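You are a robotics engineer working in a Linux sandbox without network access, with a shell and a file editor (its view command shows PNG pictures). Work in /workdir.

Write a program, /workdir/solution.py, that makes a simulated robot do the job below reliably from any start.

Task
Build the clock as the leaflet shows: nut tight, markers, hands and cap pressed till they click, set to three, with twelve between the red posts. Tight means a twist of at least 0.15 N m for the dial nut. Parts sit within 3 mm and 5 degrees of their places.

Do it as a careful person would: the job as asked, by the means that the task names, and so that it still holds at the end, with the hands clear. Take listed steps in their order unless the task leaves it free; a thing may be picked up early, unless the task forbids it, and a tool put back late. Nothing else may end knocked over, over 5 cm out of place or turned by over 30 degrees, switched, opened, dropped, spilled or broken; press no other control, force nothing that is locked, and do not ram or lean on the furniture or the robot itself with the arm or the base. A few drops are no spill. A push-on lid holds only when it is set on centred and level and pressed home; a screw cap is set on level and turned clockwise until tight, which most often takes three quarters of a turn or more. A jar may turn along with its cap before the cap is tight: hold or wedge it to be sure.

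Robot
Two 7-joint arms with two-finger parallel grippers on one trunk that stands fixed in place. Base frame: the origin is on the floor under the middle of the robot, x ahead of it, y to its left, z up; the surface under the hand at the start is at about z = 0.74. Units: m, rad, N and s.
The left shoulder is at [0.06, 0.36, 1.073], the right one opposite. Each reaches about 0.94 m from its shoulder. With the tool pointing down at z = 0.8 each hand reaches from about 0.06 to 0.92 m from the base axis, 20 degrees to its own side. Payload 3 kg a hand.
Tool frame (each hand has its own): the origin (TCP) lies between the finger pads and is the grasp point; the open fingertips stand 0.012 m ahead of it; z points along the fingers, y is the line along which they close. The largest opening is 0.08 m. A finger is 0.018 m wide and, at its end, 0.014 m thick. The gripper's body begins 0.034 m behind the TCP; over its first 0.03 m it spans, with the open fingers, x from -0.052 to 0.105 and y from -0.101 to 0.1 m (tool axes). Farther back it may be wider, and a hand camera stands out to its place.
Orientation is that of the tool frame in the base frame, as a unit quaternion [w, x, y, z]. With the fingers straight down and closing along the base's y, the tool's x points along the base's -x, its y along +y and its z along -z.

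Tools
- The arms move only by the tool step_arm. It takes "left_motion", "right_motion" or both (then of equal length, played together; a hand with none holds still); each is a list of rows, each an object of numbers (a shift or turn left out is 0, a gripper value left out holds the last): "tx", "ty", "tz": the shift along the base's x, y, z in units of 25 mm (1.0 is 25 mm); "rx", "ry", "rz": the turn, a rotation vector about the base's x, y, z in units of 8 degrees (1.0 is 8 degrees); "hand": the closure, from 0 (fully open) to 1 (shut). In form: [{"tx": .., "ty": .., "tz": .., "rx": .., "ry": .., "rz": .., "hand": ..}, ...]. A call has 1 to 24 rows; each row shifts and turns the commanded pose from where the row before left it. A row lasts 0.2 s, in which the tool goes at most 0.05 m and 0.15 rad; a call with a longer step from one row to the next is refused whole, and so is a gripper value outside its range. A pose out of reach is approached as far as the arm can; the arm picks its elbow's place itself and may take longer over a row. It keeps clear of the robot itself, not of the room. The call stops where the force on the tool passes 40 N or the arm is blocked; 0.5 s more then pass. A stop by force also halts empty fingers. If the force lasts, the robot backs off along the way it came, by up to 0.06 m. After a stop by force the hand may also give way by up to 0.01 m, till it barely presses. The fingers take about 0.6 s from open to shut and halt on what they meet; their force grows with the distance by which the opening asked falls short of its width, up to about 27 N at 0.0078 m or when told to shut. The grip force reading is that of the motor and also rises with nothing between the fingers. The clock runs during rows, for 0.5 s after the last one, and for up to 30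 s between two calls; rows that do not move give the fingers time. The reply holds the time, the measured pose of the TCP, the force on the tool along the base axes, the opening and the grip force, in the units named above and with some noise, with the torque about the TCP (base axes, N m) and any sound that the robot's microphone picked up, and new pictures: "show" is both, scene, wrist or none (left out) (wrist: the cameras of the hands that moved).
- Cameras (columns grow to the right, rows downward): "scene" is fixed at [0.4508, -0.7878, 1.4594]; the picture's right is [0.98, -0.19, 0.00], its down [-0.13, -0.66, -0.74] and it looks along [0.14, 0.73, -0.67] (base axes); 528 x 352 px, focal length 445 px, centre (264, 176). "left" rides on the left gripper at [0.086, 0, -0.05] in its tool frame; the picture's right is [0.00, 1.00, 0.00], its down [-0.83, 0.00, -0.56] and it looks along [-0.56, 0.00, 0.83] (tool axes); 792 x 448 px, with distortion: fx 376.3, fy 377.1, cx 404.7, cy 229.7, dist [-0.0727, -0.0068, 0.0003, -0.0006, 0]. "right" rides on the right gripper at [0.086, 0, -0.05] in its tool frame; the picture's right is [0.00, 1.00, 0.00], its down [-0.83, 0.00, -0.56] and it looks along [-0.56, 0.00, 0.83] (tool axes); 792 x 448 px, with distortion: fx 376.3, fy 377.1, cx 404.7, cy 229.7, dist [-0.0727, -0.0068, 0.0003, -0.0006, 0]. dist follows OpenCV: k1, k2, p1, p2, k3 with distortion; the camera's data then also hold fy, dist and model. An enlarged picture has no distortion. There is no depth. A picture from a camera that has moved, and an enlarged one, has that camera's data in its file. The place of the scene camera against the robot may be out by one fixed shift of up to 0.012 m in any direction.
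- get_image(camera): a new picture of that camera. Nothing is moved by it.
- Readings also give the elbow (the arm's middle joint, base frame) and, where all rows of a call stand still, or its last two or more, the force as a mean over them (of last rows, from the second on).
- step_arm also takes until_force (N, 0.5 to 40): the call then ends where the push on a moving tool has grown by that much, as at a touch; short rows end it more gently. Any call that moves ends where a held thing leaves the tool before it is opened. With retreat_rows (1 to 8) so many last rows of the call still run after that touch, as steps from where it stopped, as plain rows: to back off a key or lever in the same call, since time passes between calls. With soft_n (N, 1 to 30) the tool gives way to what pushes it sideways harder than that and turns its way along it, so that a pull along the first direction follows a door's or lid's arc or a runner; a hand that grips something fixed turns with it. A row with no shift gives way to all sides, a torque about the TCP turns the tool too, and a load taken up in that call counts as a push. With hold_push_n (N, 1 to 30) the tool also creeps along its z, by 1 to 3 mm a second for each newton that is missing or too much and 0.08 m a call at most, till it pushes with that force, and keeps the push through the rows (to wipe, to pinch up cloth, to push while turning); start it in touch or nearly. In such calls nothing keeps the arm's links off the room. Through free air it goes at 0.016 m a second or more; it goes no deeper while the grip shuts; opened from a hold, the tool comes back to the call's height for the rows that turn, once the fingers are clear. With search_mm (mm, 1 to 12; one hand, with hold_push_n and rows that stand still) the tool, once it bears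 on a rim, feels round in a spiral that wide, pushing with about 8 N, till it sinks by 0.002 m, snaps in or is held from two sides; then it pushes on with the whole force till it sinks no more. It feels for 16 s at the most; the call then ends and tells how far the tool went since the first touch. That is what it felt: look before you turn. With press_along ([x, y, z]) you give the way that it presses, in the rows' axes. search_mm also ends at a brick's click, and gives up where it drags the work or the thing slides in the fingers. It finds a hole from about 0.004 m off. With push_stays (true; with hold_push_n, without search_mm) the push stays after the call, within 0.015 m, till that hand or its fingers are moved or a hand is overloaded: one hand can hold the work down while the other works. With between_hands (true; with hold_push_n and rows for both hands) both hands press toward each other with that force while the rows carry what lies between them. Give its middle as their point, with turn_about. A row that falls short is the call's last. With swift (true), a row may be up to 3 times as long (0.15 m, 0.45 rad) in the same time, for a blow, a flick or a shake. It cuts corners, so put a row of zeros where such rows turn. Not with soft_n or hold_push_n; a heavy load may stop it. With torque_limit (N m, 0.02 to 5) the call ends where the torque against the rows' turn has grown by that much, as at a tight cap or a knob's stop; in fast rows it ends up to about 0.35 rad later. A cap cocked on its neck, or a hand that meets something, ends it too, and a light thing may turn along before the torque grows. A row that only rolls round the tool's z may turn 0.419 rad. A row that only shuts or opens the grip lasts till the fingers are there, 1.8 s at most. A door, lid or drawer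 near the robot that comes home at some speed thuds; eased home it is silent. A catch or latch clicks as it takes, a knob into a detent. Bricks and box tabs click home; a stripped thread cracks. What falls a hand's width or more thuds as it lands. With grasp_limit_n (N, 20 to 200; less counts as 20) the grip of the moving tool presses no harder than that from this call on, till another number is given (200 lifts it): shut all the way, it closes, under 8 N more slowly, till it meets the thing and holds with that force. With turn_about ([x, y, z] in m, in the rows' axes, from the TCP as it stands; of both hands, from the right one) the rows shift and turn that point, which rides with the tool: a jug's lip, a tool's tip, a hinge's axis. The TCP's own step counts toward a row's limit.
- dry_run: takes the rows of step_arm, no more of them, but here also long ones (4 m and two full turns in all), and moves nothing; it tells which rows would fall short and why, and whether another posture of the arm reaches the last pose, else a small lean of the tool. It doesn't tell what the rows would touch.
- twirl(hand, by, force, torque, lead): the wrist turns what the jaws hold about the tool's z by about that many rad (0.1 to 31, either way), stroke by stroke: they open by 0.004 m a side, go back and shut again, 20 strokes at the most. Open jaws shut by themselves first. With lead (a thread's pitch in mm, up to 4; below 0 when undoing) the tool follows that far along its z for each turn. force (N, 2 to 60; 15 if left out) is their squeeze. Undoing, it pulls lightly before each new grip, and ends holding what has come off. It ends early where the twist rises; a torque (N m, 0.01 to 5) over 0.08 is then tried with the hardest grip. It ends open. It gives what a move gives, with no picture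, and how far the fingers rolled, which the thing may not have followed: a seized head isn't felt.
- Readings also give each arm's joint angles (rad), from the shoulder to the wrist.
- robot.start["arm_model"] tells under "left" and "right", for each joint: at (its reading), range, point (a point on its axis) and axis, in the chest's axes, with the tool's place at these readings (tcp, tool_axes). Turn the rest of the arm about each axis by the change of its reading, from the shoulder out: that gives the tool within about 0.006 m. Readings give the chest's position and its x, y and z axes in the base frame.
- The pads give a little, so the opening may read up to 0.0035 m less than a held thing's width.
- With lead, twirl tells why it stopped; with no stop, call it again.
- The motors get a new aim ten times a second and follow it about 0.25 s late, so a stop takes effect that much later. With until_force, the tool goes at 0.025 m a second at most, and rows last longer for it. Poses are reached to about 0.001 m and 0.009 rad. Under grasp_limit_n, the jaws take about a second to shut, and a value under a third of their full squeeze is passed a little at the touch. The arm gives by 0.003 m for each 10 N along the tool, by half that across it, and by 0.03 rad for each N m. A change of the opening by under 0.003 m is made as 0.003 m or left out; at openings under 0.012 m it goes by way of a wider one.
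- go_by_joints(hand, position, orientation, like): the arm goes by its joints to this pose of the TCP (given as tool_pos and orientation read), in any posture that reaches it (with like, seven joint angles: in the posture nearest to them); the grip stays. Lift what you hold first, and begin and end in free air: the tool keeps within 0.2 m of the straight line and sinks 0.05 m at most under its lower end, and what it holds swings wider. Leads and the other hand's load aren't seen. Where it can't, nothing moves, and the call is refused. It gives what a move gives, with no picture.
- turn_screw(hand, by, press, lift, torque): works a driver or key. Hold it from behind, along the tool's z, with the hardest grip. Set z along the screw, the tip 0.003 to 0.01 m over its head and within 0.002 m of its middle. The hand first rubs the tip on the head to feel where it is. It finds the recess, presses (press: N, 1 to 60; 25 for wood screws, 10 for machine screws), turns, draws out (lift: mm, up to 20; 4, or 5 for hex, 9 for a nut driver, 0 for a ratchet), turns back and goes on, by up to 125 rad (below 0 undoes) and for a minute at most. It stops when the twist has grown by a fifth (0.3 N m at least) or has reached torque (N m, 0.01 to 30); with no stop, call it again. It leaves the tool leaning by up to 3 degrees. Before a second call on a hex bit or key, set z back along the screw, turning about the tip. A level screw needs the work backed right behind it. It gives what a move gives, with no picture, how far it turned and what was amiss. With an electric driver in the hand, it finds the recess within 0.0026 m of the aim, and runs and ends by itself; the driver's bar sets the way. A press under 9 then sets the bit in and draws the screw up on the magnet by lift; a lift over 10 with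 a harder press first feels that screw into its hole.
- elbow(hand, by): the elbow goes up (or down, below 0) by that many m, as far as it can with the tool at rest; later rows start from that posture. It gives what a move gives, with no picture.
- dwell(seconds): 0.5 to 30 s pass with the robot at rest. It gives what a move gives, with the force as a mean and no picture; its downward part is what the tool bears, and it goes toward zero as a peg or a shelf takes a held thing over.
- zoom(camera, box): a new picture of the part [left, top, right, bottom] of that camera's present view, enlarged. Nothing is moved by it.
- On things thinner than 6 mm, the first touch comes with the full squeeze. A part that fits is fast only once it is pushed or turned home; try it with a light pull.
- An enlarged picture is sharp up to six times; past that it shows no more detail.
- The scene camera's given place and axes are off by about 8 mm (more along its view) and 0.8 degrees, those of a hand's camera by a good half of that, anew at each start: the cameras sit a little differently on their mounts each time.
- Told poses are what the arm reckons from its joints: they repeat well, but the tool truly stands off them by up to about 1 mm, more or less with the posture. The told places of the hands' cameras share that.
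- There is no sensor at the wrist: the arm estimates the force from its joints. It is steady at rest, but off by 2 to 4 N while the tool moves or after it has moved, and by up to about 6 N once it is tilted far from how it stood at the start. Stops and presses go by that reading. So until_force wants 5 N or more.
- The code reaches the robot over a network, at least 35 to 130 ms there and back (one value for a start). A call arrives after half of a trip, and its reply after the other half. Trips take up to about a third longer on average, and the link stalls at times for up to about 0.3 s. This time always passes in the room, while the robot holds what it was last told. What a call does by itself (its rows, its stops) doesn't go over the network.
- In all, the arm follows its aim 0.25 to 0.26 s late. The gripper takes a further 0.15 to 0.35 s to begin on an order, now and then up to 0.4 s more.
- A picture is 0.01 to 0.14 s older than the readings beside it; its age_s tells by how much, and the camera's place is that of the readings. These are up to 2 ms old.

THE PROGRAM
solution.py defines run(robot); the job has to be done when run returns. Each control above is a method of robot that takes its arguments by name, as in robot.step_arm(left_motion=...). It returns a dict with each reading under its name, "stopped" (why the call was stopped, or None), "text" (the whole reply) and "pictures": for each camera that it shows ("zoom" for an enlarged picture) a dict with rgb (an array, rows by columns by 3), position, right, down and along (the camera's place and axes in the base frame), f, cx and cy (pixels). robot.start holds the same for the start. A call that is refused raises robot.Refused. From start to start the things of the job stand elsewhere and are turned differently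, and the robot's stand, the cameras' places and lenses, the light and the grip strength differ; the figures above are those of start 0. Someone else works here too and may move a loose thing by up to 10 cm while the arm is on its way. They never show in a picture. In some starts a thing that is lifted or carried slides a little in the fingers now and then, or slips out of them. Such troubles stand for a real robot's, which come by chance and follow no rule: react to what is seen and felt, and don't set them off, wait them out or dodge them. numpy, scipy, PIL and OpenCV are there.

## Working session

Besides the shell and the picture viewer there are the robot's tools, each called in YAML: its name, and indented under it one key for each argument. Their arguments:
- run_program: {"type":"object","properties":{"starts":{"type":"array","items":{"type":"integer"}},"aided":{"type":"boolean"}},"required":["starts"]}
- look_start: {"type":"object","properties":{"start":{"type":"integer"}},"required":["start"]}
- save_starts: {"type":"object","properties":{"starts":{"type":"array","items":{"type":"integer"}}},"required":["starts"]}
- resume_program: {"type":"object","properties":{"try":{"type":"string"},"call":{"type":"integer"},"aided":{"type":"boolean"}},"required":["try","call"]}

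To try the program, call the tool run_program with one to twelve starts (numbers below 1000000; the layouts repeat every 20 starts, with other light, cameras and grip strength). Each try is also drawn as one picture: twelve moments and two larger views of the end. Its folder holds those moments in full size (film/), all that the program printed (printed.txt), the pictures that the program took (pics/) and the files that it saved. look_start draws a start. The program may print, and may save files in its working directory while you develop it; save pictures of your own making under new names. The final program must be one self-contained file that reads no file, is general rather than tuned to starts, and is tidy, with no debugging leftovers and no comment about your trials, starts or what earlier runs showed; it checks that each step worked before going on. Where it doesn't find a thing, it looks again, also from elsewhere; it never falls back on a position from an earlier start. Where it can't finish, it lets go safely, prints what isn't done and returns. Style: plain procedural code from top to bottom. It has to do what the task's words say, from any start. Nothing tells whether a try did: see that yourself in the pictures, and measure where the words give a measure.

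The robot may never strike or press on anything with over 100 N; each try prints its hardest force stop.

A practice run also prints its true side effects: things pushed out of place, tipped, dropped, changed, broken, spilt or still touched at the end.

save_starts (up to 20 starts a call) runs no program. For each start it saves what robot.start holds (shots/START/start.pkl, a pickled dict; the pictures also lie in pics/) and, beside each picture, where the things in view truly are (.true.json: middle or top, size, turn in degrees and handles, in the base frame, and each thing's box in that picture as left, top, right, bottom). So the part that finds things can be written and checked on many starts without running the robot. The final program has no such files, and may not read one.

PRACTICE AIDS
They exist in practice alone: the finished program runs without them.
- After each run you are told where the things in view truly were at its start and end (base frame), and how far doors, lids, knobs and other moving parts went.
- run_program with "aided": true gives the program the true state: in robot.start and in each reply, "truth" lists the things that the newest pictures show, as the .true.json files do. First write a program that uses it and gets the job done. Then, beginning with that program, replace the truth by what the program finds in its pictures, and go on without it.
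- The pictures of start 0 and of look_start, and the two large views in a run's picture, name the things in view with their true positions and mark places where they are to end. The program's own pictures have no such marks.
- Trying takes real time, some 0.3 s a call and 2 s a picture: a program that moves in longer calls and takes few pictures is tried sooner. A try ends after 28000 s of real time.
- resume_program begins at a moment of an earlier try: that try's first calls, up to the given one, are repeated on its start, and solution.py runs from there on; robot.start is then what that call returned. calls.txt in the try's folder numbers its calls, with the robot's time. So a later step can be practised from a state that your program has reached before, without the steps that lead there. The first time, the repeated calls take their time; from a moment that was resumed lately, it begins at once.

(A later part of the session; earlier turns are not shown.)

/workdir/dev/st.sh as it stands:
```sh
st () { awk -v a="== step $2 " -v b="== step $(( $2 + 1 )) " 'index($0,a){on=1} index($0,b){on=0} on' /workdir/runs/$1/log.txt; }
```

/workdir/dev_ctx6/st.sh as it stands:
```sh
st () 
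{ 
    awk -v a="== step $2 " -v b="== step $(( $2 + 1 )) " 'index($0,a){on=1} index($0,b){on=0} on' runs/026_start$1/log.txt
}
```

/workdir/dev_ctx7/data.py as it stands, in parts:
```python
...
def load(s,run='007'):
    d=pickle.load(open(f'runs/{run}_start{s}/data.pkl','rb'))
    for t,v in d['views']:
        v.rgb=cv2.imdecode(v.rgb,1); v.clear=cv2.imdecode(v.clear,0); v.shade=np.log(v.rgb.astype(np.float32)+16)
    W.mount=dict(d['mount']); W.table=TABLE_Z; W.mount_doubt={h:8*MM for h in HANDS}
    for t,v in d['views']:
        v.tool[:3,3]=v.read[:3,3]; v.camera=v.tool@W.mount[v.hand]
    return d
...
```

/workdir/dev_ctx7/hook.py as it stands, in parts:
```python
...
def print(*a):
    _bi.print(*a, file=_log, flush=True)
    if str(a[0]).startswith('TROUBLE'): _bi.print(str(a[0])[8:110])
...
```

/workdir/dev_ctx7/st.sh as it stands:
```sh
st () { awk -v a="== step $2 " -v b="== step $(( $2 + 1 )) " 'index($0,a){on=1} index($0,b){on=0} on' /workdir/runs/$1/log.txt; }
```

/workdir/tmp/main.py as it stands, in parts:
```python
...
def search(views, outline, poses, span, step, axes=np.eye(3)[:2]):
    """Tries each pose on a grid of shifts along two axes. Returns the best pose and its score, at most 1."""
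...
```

```bash
cd /workdir && grep -c "leant" runs/*/log.txt | grep -v ":0" ; grep -h "leant\|blocked" runs/*/log.txt | cut -c1-220 | head -30; cat runs/047_start86/printed.txt | head -20; grep -n "#3[0-9] \|#4[0-9] \|#5[0-9] \|#6[0-9] " runs/047_start86/log.txt | cut -c1-150; ls runs/047_start86/film; sed -n 44,50p runs/047_start86/calls.txt | cut -c1-300
```

```text
runs/011_start14/log.txt:1
runs/026_start32/log.txt:2
runs/047_start86/log.txt:2
  #133 t190 step_arm 24  l [ 339.6  439.9 1020. ] F[ 1. -1. -2.] w0.0 the left forearm leant on something, up to 17 N stops so far: 1 stopped in row 22 (left hand): the arm was blocked (forearm on something outside); the
<run_path>.Trouble: a move was stopped: stopped in row 22 (left hand): the arm was blocked (forearm on something outside); the commanded pose is now the measured one
  #474 t646 step_arm 4  l [303.7 250.6 880.1] F[ 2.  1. -0.] w33.6 the left forearm leant on something, up to 49 N hardest press of base, trunk or arm so far: 31 N stops so far: 1 stopped in row 4 (left hand): the arm wa
TROUBLE dial nut: a move was stopped: stopped in row 4 (left hand): the arm was blocked (forearm on something outside); the commanded pose is now the measured one
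  #869 t1113 step_arm 5  l [294.3 236.6 879.3] F[ 1.  2. -0.] w33.6 the left forearm leant on something, up to 35 N hardest press of base, trunk or arm so far: 31 N stops so far: 2 stopped in row 5 (left hand): the arm w
TROUBLE dial nut: a move was stopped: stopped in row 5 (left hand): the arm was blocked (forearm on something outside); the commanded pose is now the measured one
  #47 t56 step_arm 1  l [315.3 175.5 951. ] F[-3.  1.  1.] w80.0 the left forearm leant on something, up to 103 N stops so far: 1 stopped in row 1 (left hand): the arm was blocked (forearm on something outside); the comm
TROUBLE calibrating the left camera: a move was stopped: stopped in row 1 (left hand): the arm was blocked (forearm on something outside); the commanded pose is now the measured one
  #49 t58 step_arm 7  l [ 529.6  170.4 1019.8] F[-2.  1.  2.] w80.0 the left forearm leant on something, up to 9 N stops so far: 1
calibrating the left camera: a move was stopped: stopped in row 1 (left hand): the arm was blocked (fo
hour hand: the hour hand could not be gripped
16:  #30 t34 step_arm 6  r [ 359.7 -439.8 1049. ] F[ 0.  0. -2.] w80.0 
17:  #31 t38 go_by_joints 0 [-0.25 -0.76 -0.01  2.8  -0.01  1.09 -0.26] r [ 359.8 -440.2 1049.7] F[-1. -1.  0.] w80.0 
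18:  #32 t40 step_arm 7  l [ 529.7  169.6 1020.2] F[0. 2. 1.] w80.0 
19:  #38 t44 step_arm 5  l [393.8 138.5 904.4] F[-1.  1.  0.] w80.0 
20:  #39 t45 step_arm 2  l [393.1 138.6 960. ] F[-1.  1. -0.] w80.0 
21:  #40 t48 go_by_joints 0 [ 0.63 -0.25 -0.1   2.66  0.26  0.78  1.22] l [393.5 137.6 960.3] F[-2.  1.  1.] w80.0 
22:  #41 t49 step_arm 2  l [392.9 137.7 904.6] F[-1.  0.  0.] w80.0 
23:  #44 t52 step_arm 3  l [315.1 174.9 929.1] F[0. 0. 0.] w80.0 
24:  #45 t53 step_arm 1  l [315.3 174.9 959.7] F[-1.  1. -0.] w80.0 
25:  #46 t54 go_by_joints 0 [ 0.6  -0.64  0.05  3.03 -0.02  0.62  0.31] l [315.  174.7 959.7] F[-1.  1.  1.] w80.0 
26:  #47 t56 step_arm 1  l [315.3 175.5 951. ] F[-3.  1.  1.] w80.0 the left forearm leant on something, up to 103 N stops so far: 1 stopped in row 1 
28:  #49 t58 step_arm 7  l [ 529.6  170.4 1019.8] F[-2.  1.  2.] w80.0 the left forearm leant on something, up to 9 N stops so far: 1
29:  #50 t59 step_arm 1  l [ 529.6  170.2 1019.9] F[-2.  1.  1.] w80.0 stops so far: 1
30:  #51 t61 go_by_joints 0 [ 0.38  0.14 -0.04  1.97  0.13  1.39  0.29] l [ 530.1  170.  1020.7] F[-1.  2.  1.] w80.0 stops so far: 1
31:  #52 t62 step_arm 1  l [ 530.1  169.7 1020.5] F[-1.  2.  1.] w80.0 stops so far: 1
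32:  #58 t66 step_arm 5  l [401.9 134.7 904.2] F[0. 1. 1.] w80.0 stops so far: 1
33:  #59 t68 go_by_joints 0 [ 0.57 -0.08 -0.03  2.66  0.35  0.63  1.12] l [401.8 134.8 904.1] F[-2.  1. -0.] w80.0 stops so far: 1
34:  #62 t71 step_arm 3  l [323.7 172.5 930.1] F[-1.  1.  0.] w80.0 stops so far: 1
35:  #63 t73 go_by_joints 0 [ 0.59 -0.5   0.04  3.03 -0.04  0.48  0.32] l [324.  172.1 930.2] F[-2.  1. -0.] w80.0 stops so far: 1
36:  #66 t76 step_arm 4  l [417.4 137.9 885.5] F[-2.  1.  0.] w80.0 stops so far: 1
37:  #69 t78 step_arm 4  l [403.2 117.4 882.8] F[-1.  0.  0.] w80.0 stops so far: 1
00_0s.png
01_38s.png
02_73s.png
03_111s.png
04_160s.png
05_224s.png
06_346s.png
07_630s.png
08_820s.png
09_960s.png
10_1122s.png
11_1251s.png
44 51.9 s step_arm
45 52.6 s step_arm
46 54.5 s go_by_joints
47 55.5 s step_arm
48 56.5 s dwell
49 58.5 s step_arm
50 59.3 s step_arm
```

look_start:
  start: 86

```text
time: 0.0
left_tool_pos: [0.5521, 0.3239, 1.0496]
left_orientation: [0.0, 0.0, 1.0, 0.0]
left_contact_force: [0.0, 0.0, 0.0]
left_wrist_torque: [0.0, 0.0, 0.0]
left_grip_width: 0.08
left_grasp_force: 0.0
left_joint angles: [0.009, -0.136, 0.063, 2.285, 0.01, 0.993, 0.066]
left_elbow: [0.0991, 0.354, 1.397]
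right_tool_pos: [0.5804, -0.1416, 1.0019]
right_orientation: [0.0, 0.0, 1.0, 0.0]
right_contact_force: [0.0, 0.0, 0.0]
right_wrist_torque: [0.0, 0.0, 0.0]
right_grip_width: 0.08
right_grasp_force: 0.0
right_joint angles: [0.318, 0.126, 0.08, 2.096, -0.012, 0.92, 0.407]
right_elbow: [0.173, -0.3161, 1.376]
chest position: [0.0, 0.0001, 1.0732]
chest axes: [[1.0, -0.0002, 0.0], [0.0002, 1.0, 0.0], [0.0, 0.0, 1.0]]
pictures: runs/049_start86/pics/000_scene.png, runs/049_start86/pics/000_right.png, runs/049_start86/pics/000_left.png
```

```bash
cd /workdir && python3 - <<'E'
import cv2,numpy as np
a=cv2.imread('runs/047_start86/film/01_38s.png');b=cv2.imread('runs/047_start86/film/02_73s.png')
c=cv2.imread('runs/049_start86/pics/000_left.png');d=cv2.imread('runs/049_start86/pics/000_scene.png')
r=lambda x:cv2.resize(x,(640,400))
cv2.imwrite('tmp/a.png',np.vstack([np.hstack([a,b]),np.hstack([r(c),r(d)])]))
import pickle
s=pickle.load(open('shots/6/start.pkl','rb'))
import pprint; pprint.pprint(s['arm_model']['left'],width=200)
E
sed -n '/#47[0-6] /p;/#86[5-9] /p' runs/026_start32/log.txt | cut -c1-200;  sed -n '/#13[0-3] /p' runs/011_start14/log.txt | cut -c1-200
```

```text
{'at': [0.00838, -0.08063, 0.04276, 2.17747, 0.00384, 1.04423, 0.04869],
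 'axis': [[0.0, 0.0, -1.0], [0.0084, 1.0, 0.0], [0.0805, -0.0007, -0.9968], [0.0509, 0.9987, 0.0034], [-0.8638, 0.0423, 0.5021], [0.049, 0.9988, 0.0001], [-0.0005, -0.0001, 1.0]],
 'point': [[0.06, 0.36, 0.0], [0.06, 0.36, 0.0], [0.0346, 0.3602, 0.315], [0.1167, 0.356, 0.3216], [0.4897, 0.3374, 0.2001], [0.4897, 0.3374, 0.2001], [0.5777, 0.3331, 0.0932]],
 'range': [[-2.86234, 2.86234], [-1.72788, 1.72788], [-2.86234, 2.86234], [0.10472, 3.03687], [-2.86234, 2.86234], [-0.57596, 3.12414], [-3.64774, 2.07694]],
 'slides': [False, False, False, False, False, False, False],
 'tcp': [0.5777, 0.3331, -0.0068],
 'tool_axes': [[-1.0, 0.0003, -0.0005], [0.0003, 1.0, 0.0001], [0.0005, 0.0001, -1.0]]}
  #470 t640 go_by_joints 0 [ 0.19 -0.21  0.01  2.85  0.08  0.76  0.14] l [358.8 292.3 880.1] F[ 3.  0. -1.] w33.6 
  #471 t640 step_arm 1  l [358.8 292.  879.2] F[ 3.  0. -0.] w33.6 
  #474 t646 step_arm 4  l [303.7 250.6 880.1] F[ 2.  1. -0.] w33.6 the left forearm leant on something, up to 49 N hardest press of base, trunk or arm so far: 31 N stops so far: 1 stopped in row 4 (le
  #476 t650 step_arm 12  l [ 573.7 -113.8  957.2] F[ 0.  2. -0.] w33.6 hardest press of base, trunk or arm so far: 31 N stops so far: 1
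  #865 t1107 go_by_joints 0 [ 0.23 -0.21 -0.02  2.85  0.07  0.76  0.15] l [357.8 291.7 880.4] F[ 0. -0. -1.] w33.6 hardest press of base, trunk or arm so far: 31 N stops so far: 1
  #866 t1108 step_arm 1  l [357.8 291.7 879.2] F[ 0. -0. -0.] w33.6 hardest press of base, trunk or arm so far: 31 N stops so far: 1
  #869 t1113 step_arm 5  l [294.3 236.6 879.3] F[ 1.  2. -0.] w33.6 the left forearm leant on something, up to 35 N hardest press of base, trunk or arm so far: 31 N stops so far: 2 stopped in row 5 (l
  #130 t180 step_arm 1{'hand': 1.0}  l [ 340.   440.2 1019.6] F[-1. -1. -1.] w0.0 
  #131 t181 step_arm 1{'hand': 0.0}  r [ 576.2 -320.   948.3] F[-1. -1.  1.] w79.7 
  #132 t185 step_arm 14  r [ 575.  -435.3  894.5] F[-1. -1.  0.] w79.7 
  #133 t190 step_arm 24  l [ 339.6  439.9 1020. ] F[ 1. -1. -2.] w0.0 the left forearm leant on something, up to 17 N stops so far: 1 stopped in row 22 (left hand): the arm was blocked (forearm on som
```

View /workdir/tmp/a.png

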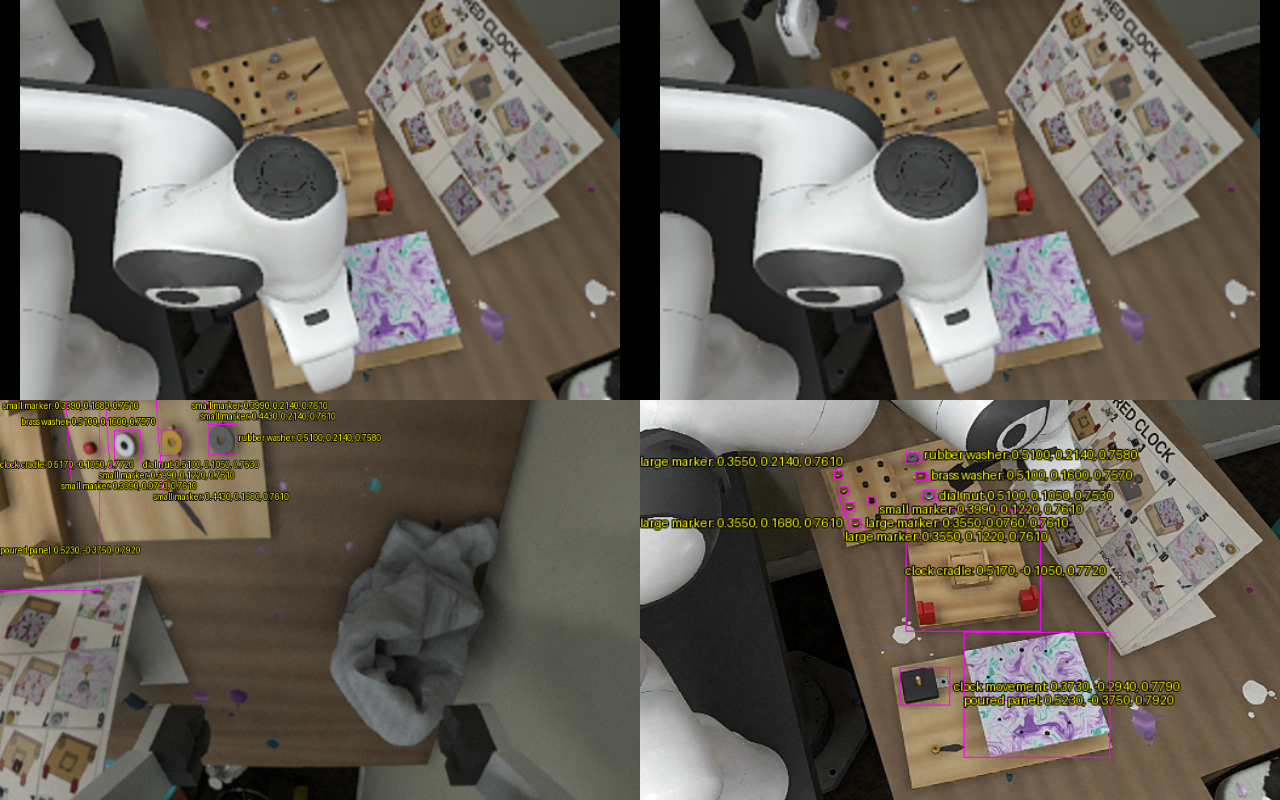

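```bash
cd /workdir && grep -H "elbow y" runs/0[2-4]*/log.txt | awk '$NF>0.42 {print $1,$3,$4,$5,$NF}' | head -40; echo; echo "go_by_joints with j4>2.95"; python3 - <<'E'
import re,glob,collections
for f in sorted(glob.glob('runs/04[0-7]*/log.txt')):
    step=None;out=collections.Counter()
    for l in open(f):
        if l.startswith('== step'): step=l.split()[2]
        m=re.search(r'go_by_joints 0 \[([^\]]*)\] ([lr]) \[([^\]]*)\]',l)
        if m:
            j=[float(x) for x in m[1].split()]
            if j[3]>2.97: out[(step,m[2])]+=1
    if out: print(f,dict(out))
E
grep -n "cramped" dev/p*.py | cut -c1-140
```

```text
runs/026_start21/log.txt:== 1 calibrating the 0.51
runs/026_start21/log.txt:== 5 brass washer 0.46
runs/026_start30/log.txt:== 1 calibrating the 0.44
runs/026_start32/log.txt:== 7 large marker 0.43
runs/032_start50/log.txt:== 10 large marker 0.43
runs/040_start56/log.txt:== 5 brass washer 0.44
runs/040_start57/log.txt:== 5 brass washer 0.52
runs/040_start61/log.txt:== 5 brass washer 0.47
runs/047_start86/log.txt:== 2 movement call 0.45

go_by_joints with j4>2.95
runs/040_start56/log.txt {('1', 'l'): 1}
runs/040_start61/log.txt {('1', 'l'): 1}
runs/040_start70/log.txt {('1', 'l'): 1, ('2', 'r'): 1}
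runs/047_start86/log.txt {('1', 'l'): 2, ('2', 'r'): 1, ('19', 'r'): 1}
runs/047_start94/log.txt {('1', 'l'): 1, ('2', 'r'): 2}
runs/047_start99/log.txt {('1', 'l'): 1, ('19', 'r'): 1}
dev/p1_base.py:289:def cramped(hand, pose):
dev/p5_movement.py:36:        travel(hand, min(poses, key=partial(cramped, hand)))
dev/p5_movement.py:49:    options = [(max(abs(first), abs(second)) + 5 * abs(pitch) + cramped(hand, pose_at(position, first, pitch)) / MM, f
dev/p6_parts.py:33:            and not cramped(hand, pose) and pose[0] > 0.33 and place(tool_frame(pose), HAND_POINTS)[:, 1].max() < 0.5]
dev/p6_parts.py:189:            short = max(0, 4 * MM - clearance(goal, floor)) + max(0, -finger_room(part, pose, yaw)) + cramped(hand, goal
dev/p6b_mount.py:87:    travel(hand, max(poses, key=lambda pose: min(spare_reach(hand, pose), 10 * MM) - cramped(hand, pose)))
```

```bash
cd /workdir && cp solution.py tmp/solution_leaf.py && cat > tmp/exp.py <<'E'
import numpy as np
np.set_printoptions(suppress=True, precision=3, linewidth=200)
def show(r,h='left'):
    extra=[l for l in r['text'].split('\n') if 'leant' in l or 'stopped' in l or 'short' in l]
    print(h[0], np.array(r[h+'_tool_pos']), np.array(r[h+'_joint angles']), 'elbow', np.array(r[h+'_elbow']), extra)
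def run(robot):
    show(robot.start)
    for i in range(10):
        r=robot.step_arm(left_motion=[{'tz':-0.12}]); show(r)
        if r['stopped']: break
    r=robot.get_image(camera='scene')
E
cp tmp/exp.py solution.py
```

```text
(no output)
```

resume_program:
  try: "047_start86"
  call: 46

```text
start 86: the program ran to its end; ended at 58 s after 5 calls; force stops 0; side effects: none; picture: runs/050_start86/film.png
truly, at the start (base frame, m): clock cradle middle [0.517, -0.105, 0.772], turned 169.0 degrees; clock movement middle [0.373, -0.294, 0.779], turned -98.0 degrees; rubber washer middle [0.51, 0.214, 0.758], turned -90.0 degrees; poured panel middle [0.523, -0.375, 0.792], turned -98.0 degrees; brass washer middle [0.51, 0.16, 0.757], turned -90.0 degrees; dial nut middle [0.51, 0.105, 0.753], turned -90.0 degrees; large marker middle [0.355, 0.214, 0.761], turned -90.0 degrees; small marker middle [0.399, 0.214, 0.761], turned -90.0 degrees; small marker middle [0.399, 0.168, 0.761], turned -90.0 degrees; large marker middle [0.355, 0.168, 0.761], turned -90.0 degrees; small marker middle [0.399, 0.122, 0.761], turned -90.0 degrees; small marker middle [0.399, 0.076, 0.761], turned -90.0 degrees; large marker middle [0.355, 0.122, 0.761], turned -90.0 degrees; small marker middle [0.443, 0.214, 0.761], turned -90.0 degrees; small marker middle [0.443, 0.168, 0.761], turned -90.0 degrees; large marker middle [0.355, 0.076, 0.761], turned -90.0 degrees
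truly, at the end (base frame, m): clock cradle middle [0.517, -0.105, 0.772], turned 169.0 degrees; clock movement middle [0.373, -0.294, 0.779], turned -98.0 degrees; rubber washer middle [0.51, 0.214, 0.758], turned -90.0 degrees; poured panel middle [0.523, -0.375, 0.792], turned -98.0 degrees; brass washer middle [0.51, 0.16, 0.757], turned -90.0 degrees; dial nut middle [0.51, 0.105, 0.753], turned -90.0 degrees; large marker middle [0.355, 0.214, 0.761], turned -90.0 degrees; small marker middle [0.399, 0.214, 0.761], turned -90.0 degrees; small marker middle [0.399, 0.168, 0.761], turned -90.0 degrees; large marker middle [0.355, 0.168, 0.761], turned -90.0 degrees; small marker middle [0.399, 0.122, 0.761], turned -90.0 degrees; small marker middle [0.399, 0.076, 0.761], turned -90.0 degrees; large marker middle [0.355, 0.122, 0.761], turned -90.0 degrees; small marker middle [0.443, 0.214, 0.761], turned -90.0 degrees; small marker middle [0.443, 0.168, 0.761], turned -90.0 degrees; large marker middle [0.355, 0.076, 0.761], turned -90.0 degrees
l [0.315 0.175 0.96 ] [ 0.602 -0.644  0.052  3.028 -0.021  0.623  0.307] elbow [-0.045  0.427  1.375] []
l [0.315 0.175 0.957] [ 0.6   -0.635  0.054  3.03  -0.019  0.613  0.311] elbow [-0.043  0.425  1.376] []
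l [0.315 0.175 0.954] [ 0.599 -0.625  0.054  3.033 -0.021  0.599  0.312] elbow [-0.04   0.423  1.377] []
l [0.315 0.174 0.951] [ 0.726 -0.616 -0.119  3.033 -0.197  0.595  0.431] elbow [-0.02   0.444  1.378] []
l [0.316 0.175 0.95 ] [ 0.752 -0.613 -0.159  3.032 -0.236  0.593  0.454] elbow [-0.015  0.448  1.378] ['the left forearm leant on something, up to 24 N', 'stopped in row 1 (left hand): the arm was blocked (forearm on something outside); the commanded pose is now the measured one']
```

```bash
cd /workdir && python3 - <<'E'
import json,glob,numpy as np
for s in range(20):
    things={}
    for f in glob.glob(f'shots/{s}/pics/*.true.json'):
        d=json.load(open(f)); d=d if isinstance(d,list) else d.get('things',d)
        for t in d:
            c=t.get('centre') or t.get('top')
            things[(t['name'],round(c[0],2),round(c[1],2))]=c
    L=min((np.hypot(c[0]-.06,c[1]-.36),k[0]) for k,c in things.items())
    R=min((np.hypot(c[0]-.06,c[1]+.36),k[0]) for k,c in things.items())
    p=[c for k,c in things.items() if 'panel' in k[0]][0]; cr=[c for k,c in things.items() if 'cradle' in k[0]][0]
    print(s,'L %.3f %s'%L,'| R %.3f %s'%R,'| panel',p[:2],'cradle',cr[:2])
E
. dev/st.sh; st 047_start86 19 | cut -c1-170 | head -60
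```

```text
0 L 0.477 large marker | R 0.431 clock movement | panel [0.685, -0.371] cradle [0.66, -0.115]
1 L 0.338 large marker | R 0.374 clock movement | panel [0.586, -0.303] cradle [0.484, -0.016]
2 L 0.417 large marker | R 0.385 clock movement | panel [0.63, -0.315] cradle [0.593, -0.065]
3 L 0.508 large marker | R 0.509 clock movement | panel [0.739, -0.351] cradle [0.636, -0.062]
4 L 0.447 large marker | R 0.431 clock movement | panel [0.685, -0.246] cradle [0.678, -0.002]
5 L 0.448 large marker | R 0.401 clock movement | panel [0.682, -0.353] cradle [0.682, -0.064]
6 L 0.329 large marker | R 0.320 clock movement | panel [0.523, -0.375] cradle [0.517, -0.105]
7 L 0.420 large marker | R 0.397 clock movement | panel [0.632, -0.362] cradle [0.57, -0.125]
8 L 0.468 large marker | R 0.457 clock movement | panel [0.695, -0.4] cradle [0.593, -0.129]
9 L 0.478 large marker | R 0.475 clock movement | panel [0.689, -0.42] cradle [0.652, -0.119]
10 L 0.354 large marker | R 0.284 clock movement | panel [0.532, -0.365] cradle [0.512, -0.119]
11 L 0.416 large marker | R 0.431 clock movement | panel [0.629, -0.403] cradle [0.619, -0.106]
12 L 0.428 large marker | R 0.406 clock movement | panel [0.63, -0.365] cradle [0.592, -0.118]
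13 L 0.421 large marker | R 0.384 clock movement | panel [0.63, -0.365] cradle [0.586, -0.086]
14 L 0.358 large marker | R 0.318 clock movement | panel [0.584, -0.327] cradle [0.593, -0.047]
15 L 0.438 large marker | R 0.417 clock movement | panel [0.638, -0.405] cradle [0.603, -0.171]
16 L 0.358 large marker | R 0.387 clock movement | panel [0.59, -0.385] cradle [0.523, -0.06]
17 L 0.398 large marker | R 0.420 clock movement | panel [0.632, -0.259] cradle [0.627, 0.01]
18 L 0.422 large marker | R 0.381 clock movement | panel [0.632, -0.341] cradle [0.572, -0.077]
19 L 0.348 large marker | R 0.291 clock movement | panel [0.534, -0.396] cradle [0.49, -0.11]
== step 19 hour hand call 669 real 808 elbow y 0.34
  #670 t976 step_arm 2  l [460.7 -57.5 880. ] F[-1.  0. -0.] w20.2 stops so far: 1
  #671 t979 step_arm 13  l [ 499.7  349.7 1199.8] F[-1. -1. -0.] w20.2 stops so far: 1
  #672 t980 step_arm 1  l [ 499.8  349.3 1199.6] F[-1. -1.  0.] w20.2 stops so far: 1
  #673 t982 go_by_joints 0 [ 0.04 -0.38 -0.02  2.14 -0.01  1.38  0.03] l [ 500.  350. 1200.] F[-2. -1.  1.] w20.2 stops so far: 1
  #674 t982 step_arm 1  l [ 499.9  350.1 1200.2] F[-2. -1.  0.] w20.2 stops so far: 1
  #675 t985 step_arm 6  r [ 509.4 -301.2 1080.2] F[ 0. -0. -2.] w80.0 stops so far: 1
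  #681 t990 step_arm 3  r [ 419.6 -329.3 1020. ] F[ 0.  0. -2.] w80.0 stops so far: 1
  #687 t994 step_arm 5  r [ 357.3 -404.1  880. ] F[-1.  2. -1.] w80.0 stops so far: 1
  #688 t995 step_arm 1  r [ 357.1 -403.9  871. ] F[-2. -0. -1.] w80.0 stops so far: 1
  #691 t997 step_arm 1  r [ 357.2 -403.9  879.9] F[-3.  1. -3.] w80.0 stops so far: 1
  #692 t998 step_arm 2  r [ 356.2 -399.6  880. ] F[-2. -0. -1.] w80.0 stops so far: 1
  #693 t1000 go_by_joints 0 [-0.3  -0.29  0.27  2.95 -0.27  0.62 -0.86] r [ 356.3 -399.4  880.5] F[-2. -0. -1.] w80.0 stops so far: 1
  #694 t1002 step_arm 1  r [ 355.9 -400.2  870.6] F[-1.  1.  1.] w80.0 stops so far: 1
   stray hour hand [ 352.46 -403.61  753.75] [ 352.18 -403.95  754.41] 0 128 0.87 True
  #697 t1011 step_arm 1{'hand': 0.7}  r [ 355.9 -400.1  870.6] F[-1.  1.  1.] w23.8 stops so far: 1
   plan right -14 0 5.0 0.005
  #698 t1011 step_arm 1  r [ 355.7 -399.4  880.2] F[-1. -1. -3.] w23.8 stops so far: 1
  #699 t1013 step_arm 3  r [ 356.7 -405.3  879.7] F[-1. -0. -1.] w23.8 stops so far: 1
  #700 t1016 go_by_joints 0 [-0.02 -0.34 -0.17  3.03 -0.14  0.45  0.19] r [ 357.5 -405.5  879.9] F[-1.  0. -2.] w23.8 stops so far: 1
  #701 t1016 step_arm 1  r [ 357.5 -405.5  879.9] F[-1.  0. -2.] w23.8 stops so far: 1
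  #702 t1022 step_arm 23 {'until_force': 6.0} r [ 357.6 -405.8  787.7] F[-0.  0. -1.] w23.8 stops so far: 1
  #703 t1025 step_arm 13 {'until_force': 6.0} r [ 357.7 -405.5  763.1] F[-2.  1. -1.] w23.8 stops so far: 1
  #704 t1026 step_arm 1{'hand': 1.0}  r [ 357.6 -405.6  763.4] F[-2.  0. -0.] w0.0 stops so far: 1
TROUBLE hour hand: the hour hand could not be gripped
  #706 t1028 step_arm 1{'hand': 0.9}  r [ 357.6 -405.6  763.4] F[-2.  0. -0.] w8.0 stops so far: 1
  #707 t1029 step_arm 3  r [ 357.4 -405.7  880. ] F[-2. -0. -3.] w8.0 stops so far: 1
  #708 t1031 step_arm 5  r [ 359.3 -440.7 1049.9] F[-0. -1. -2.] w8.0 stops so far: 1
  #709 t1032 step_arm 1  r [ 359.4 -440.5 1049.8] F[-0. -1. -2.] w8.0 stops so far: 1
  #710 t1033 go_by_joints 0 [-0.25 -0.76 -0.01  2.8  -0.01  1.09 -0.26] r [ 360.2 -440.4 1049.5] F[-2. -1. -2.] w8.0 stops so far: 1
  #711 t1034 step_arm 1  r [ 360.1 -440.2 1049.8] F[-1.  1. -2.] w8.0 stops so far: 1
  #712 t1037 step_arm 13  l [ 497.6 -105.3  951.6] F[-2. -0.  2.] w20.2 stops so far: 1
  #713 t1038 step_arm 1  l [ 497.4 -104.9  959.3] F[-3. -0.  1.] w20.2 stops so far: 1
  #714 t1039 go_by_joints 0 [0.7  0.49 0.08 1.64 0.15 1.2  0.7 ] l [ 497.5 -105.4  960.3] F[-0. -1.  1.] w20.2 stops so far: 1
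  #715 t1040 step_arm 1  l [ 497.3 -105.2  951.3] F[-1. -1.  1.] w20.2 stops so far: 1
   cradle [ 516.2  -104.9   739.96] -100.7 0.96
  #718 t1044 step_arm 13  l [ 499.7  350.3 1200.3] F[-1.  1.  1.] w20.2 stops so far: 1
  #719 t1047 step_arm 11  r [ 515.8 -104.5  881. ] F[-2. -0. -2.] w8.0 stops so far: 1
  #720 t1048 step_arm 2  r [ 516.3 -104.6  961.1] F[-0.  1. -1.] w8.0 stops so far: 1
  #721 t1050 go_by_joints 0 [ 0.36  0.07  0.15  2.29 -0.02  0.78  0.52] r [ 516.1 -104.8  959.9] F[-2.  2. -2.] w8.0 stops so far: 1
  #722 t1051 step_arm 2  r [ 516.8 -105.   880.5] F[-2. -0. -2.] w8.0 stops so far: 1
  #723 t1052 step_arm 1  r [ 516.  -105.2  876.1] F[-2. -0. -0.] w8.0 stops so far: 1
   dial [-0.36 -0.62  0.38] 0.96
   sits [-0.01  0.77  2.  ] 0.1 -0.04
  #727 t1054 step_arm 1  r [ 516.1 -105.3  879.9] F[-1. -1. -2.] w8.0 stops so far: 1
  #728 t1055 step_arm 1  r [ 515.9 -105.3  880.1] F[-1. -1. -2.] w8.0 stops so far: 1
  #729 t1057 go_by_joints 0 [0.5  0.23 0.01 2.32 0.   0.59 1.55] r [ 516.  -105.7  880.3] F[ 1.  0. -2.] w8.0 stops so far: 1
  #730 t1058 step_arm 1  r [ 516.1 -105.6  875.9] F[ 1.  2. -0.] w8.0 stops so far: 1
   dial [0.23 0.07 0.01] 0.94
   sits [-0.39 -0.29 -1.28] 0.18 0.03
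  #734 t1060 step_arm 1  r [ 516.2 -105.5  880.6] F[-0. -0. -2.] w8.0 stops so far: 1
  #735 t1062 step_arm 9  r [ 356.5 -404.5  953.7] F[-1.  2. -1.] w8.0 stops so far: 1
  #736 t1066 go_by_joints 0 [-0.15 -0.35  0.04  2.72 -0.04  1.15 -0.1 ] r [ 357.  -404.5  954.1] F[-1. -2. -2.] w8.0 stops so far: 1
  #742 t1070 step_arm 3  r [ 412.1 -432.8  880.9] F[-3.  1. -1.] w8.0 stops so far: 1
  #743 t1070 step_arm 1  r [ 411.8 -432.5  874.2] F[-3.  0. -2.] w8.0 stops so far: 1
  #746 t1072 step_arm 1  r [ 411.8 -432.4  879.8] F[-1.  1. -2.] w8.0 stops so far: 1
  #747 t1074 step_arm 3  r [ 406.5 -426.5  880.5] F[-2. -1. -1.] w8.0 stops so far: 1
  #748 t1077 go_by_joints 0 [-0.55 -0.19  0.41  2.88 -0.45  0.45 -1.3 ] r [ 406.8 -426.8  880.5] F[-4.  1. -2.] w8.0 stops so far: 1
  #749 t1078 step_arm 1  r [ 407.4 -426.7  873.8] F[-2. -0. -2.] w8.0 stops so far: 1
   stray hour hand [ 406.5  -431.5   757.06] [ 407.98 -431.67  753.7 ] 0 -103 0.89 True
```

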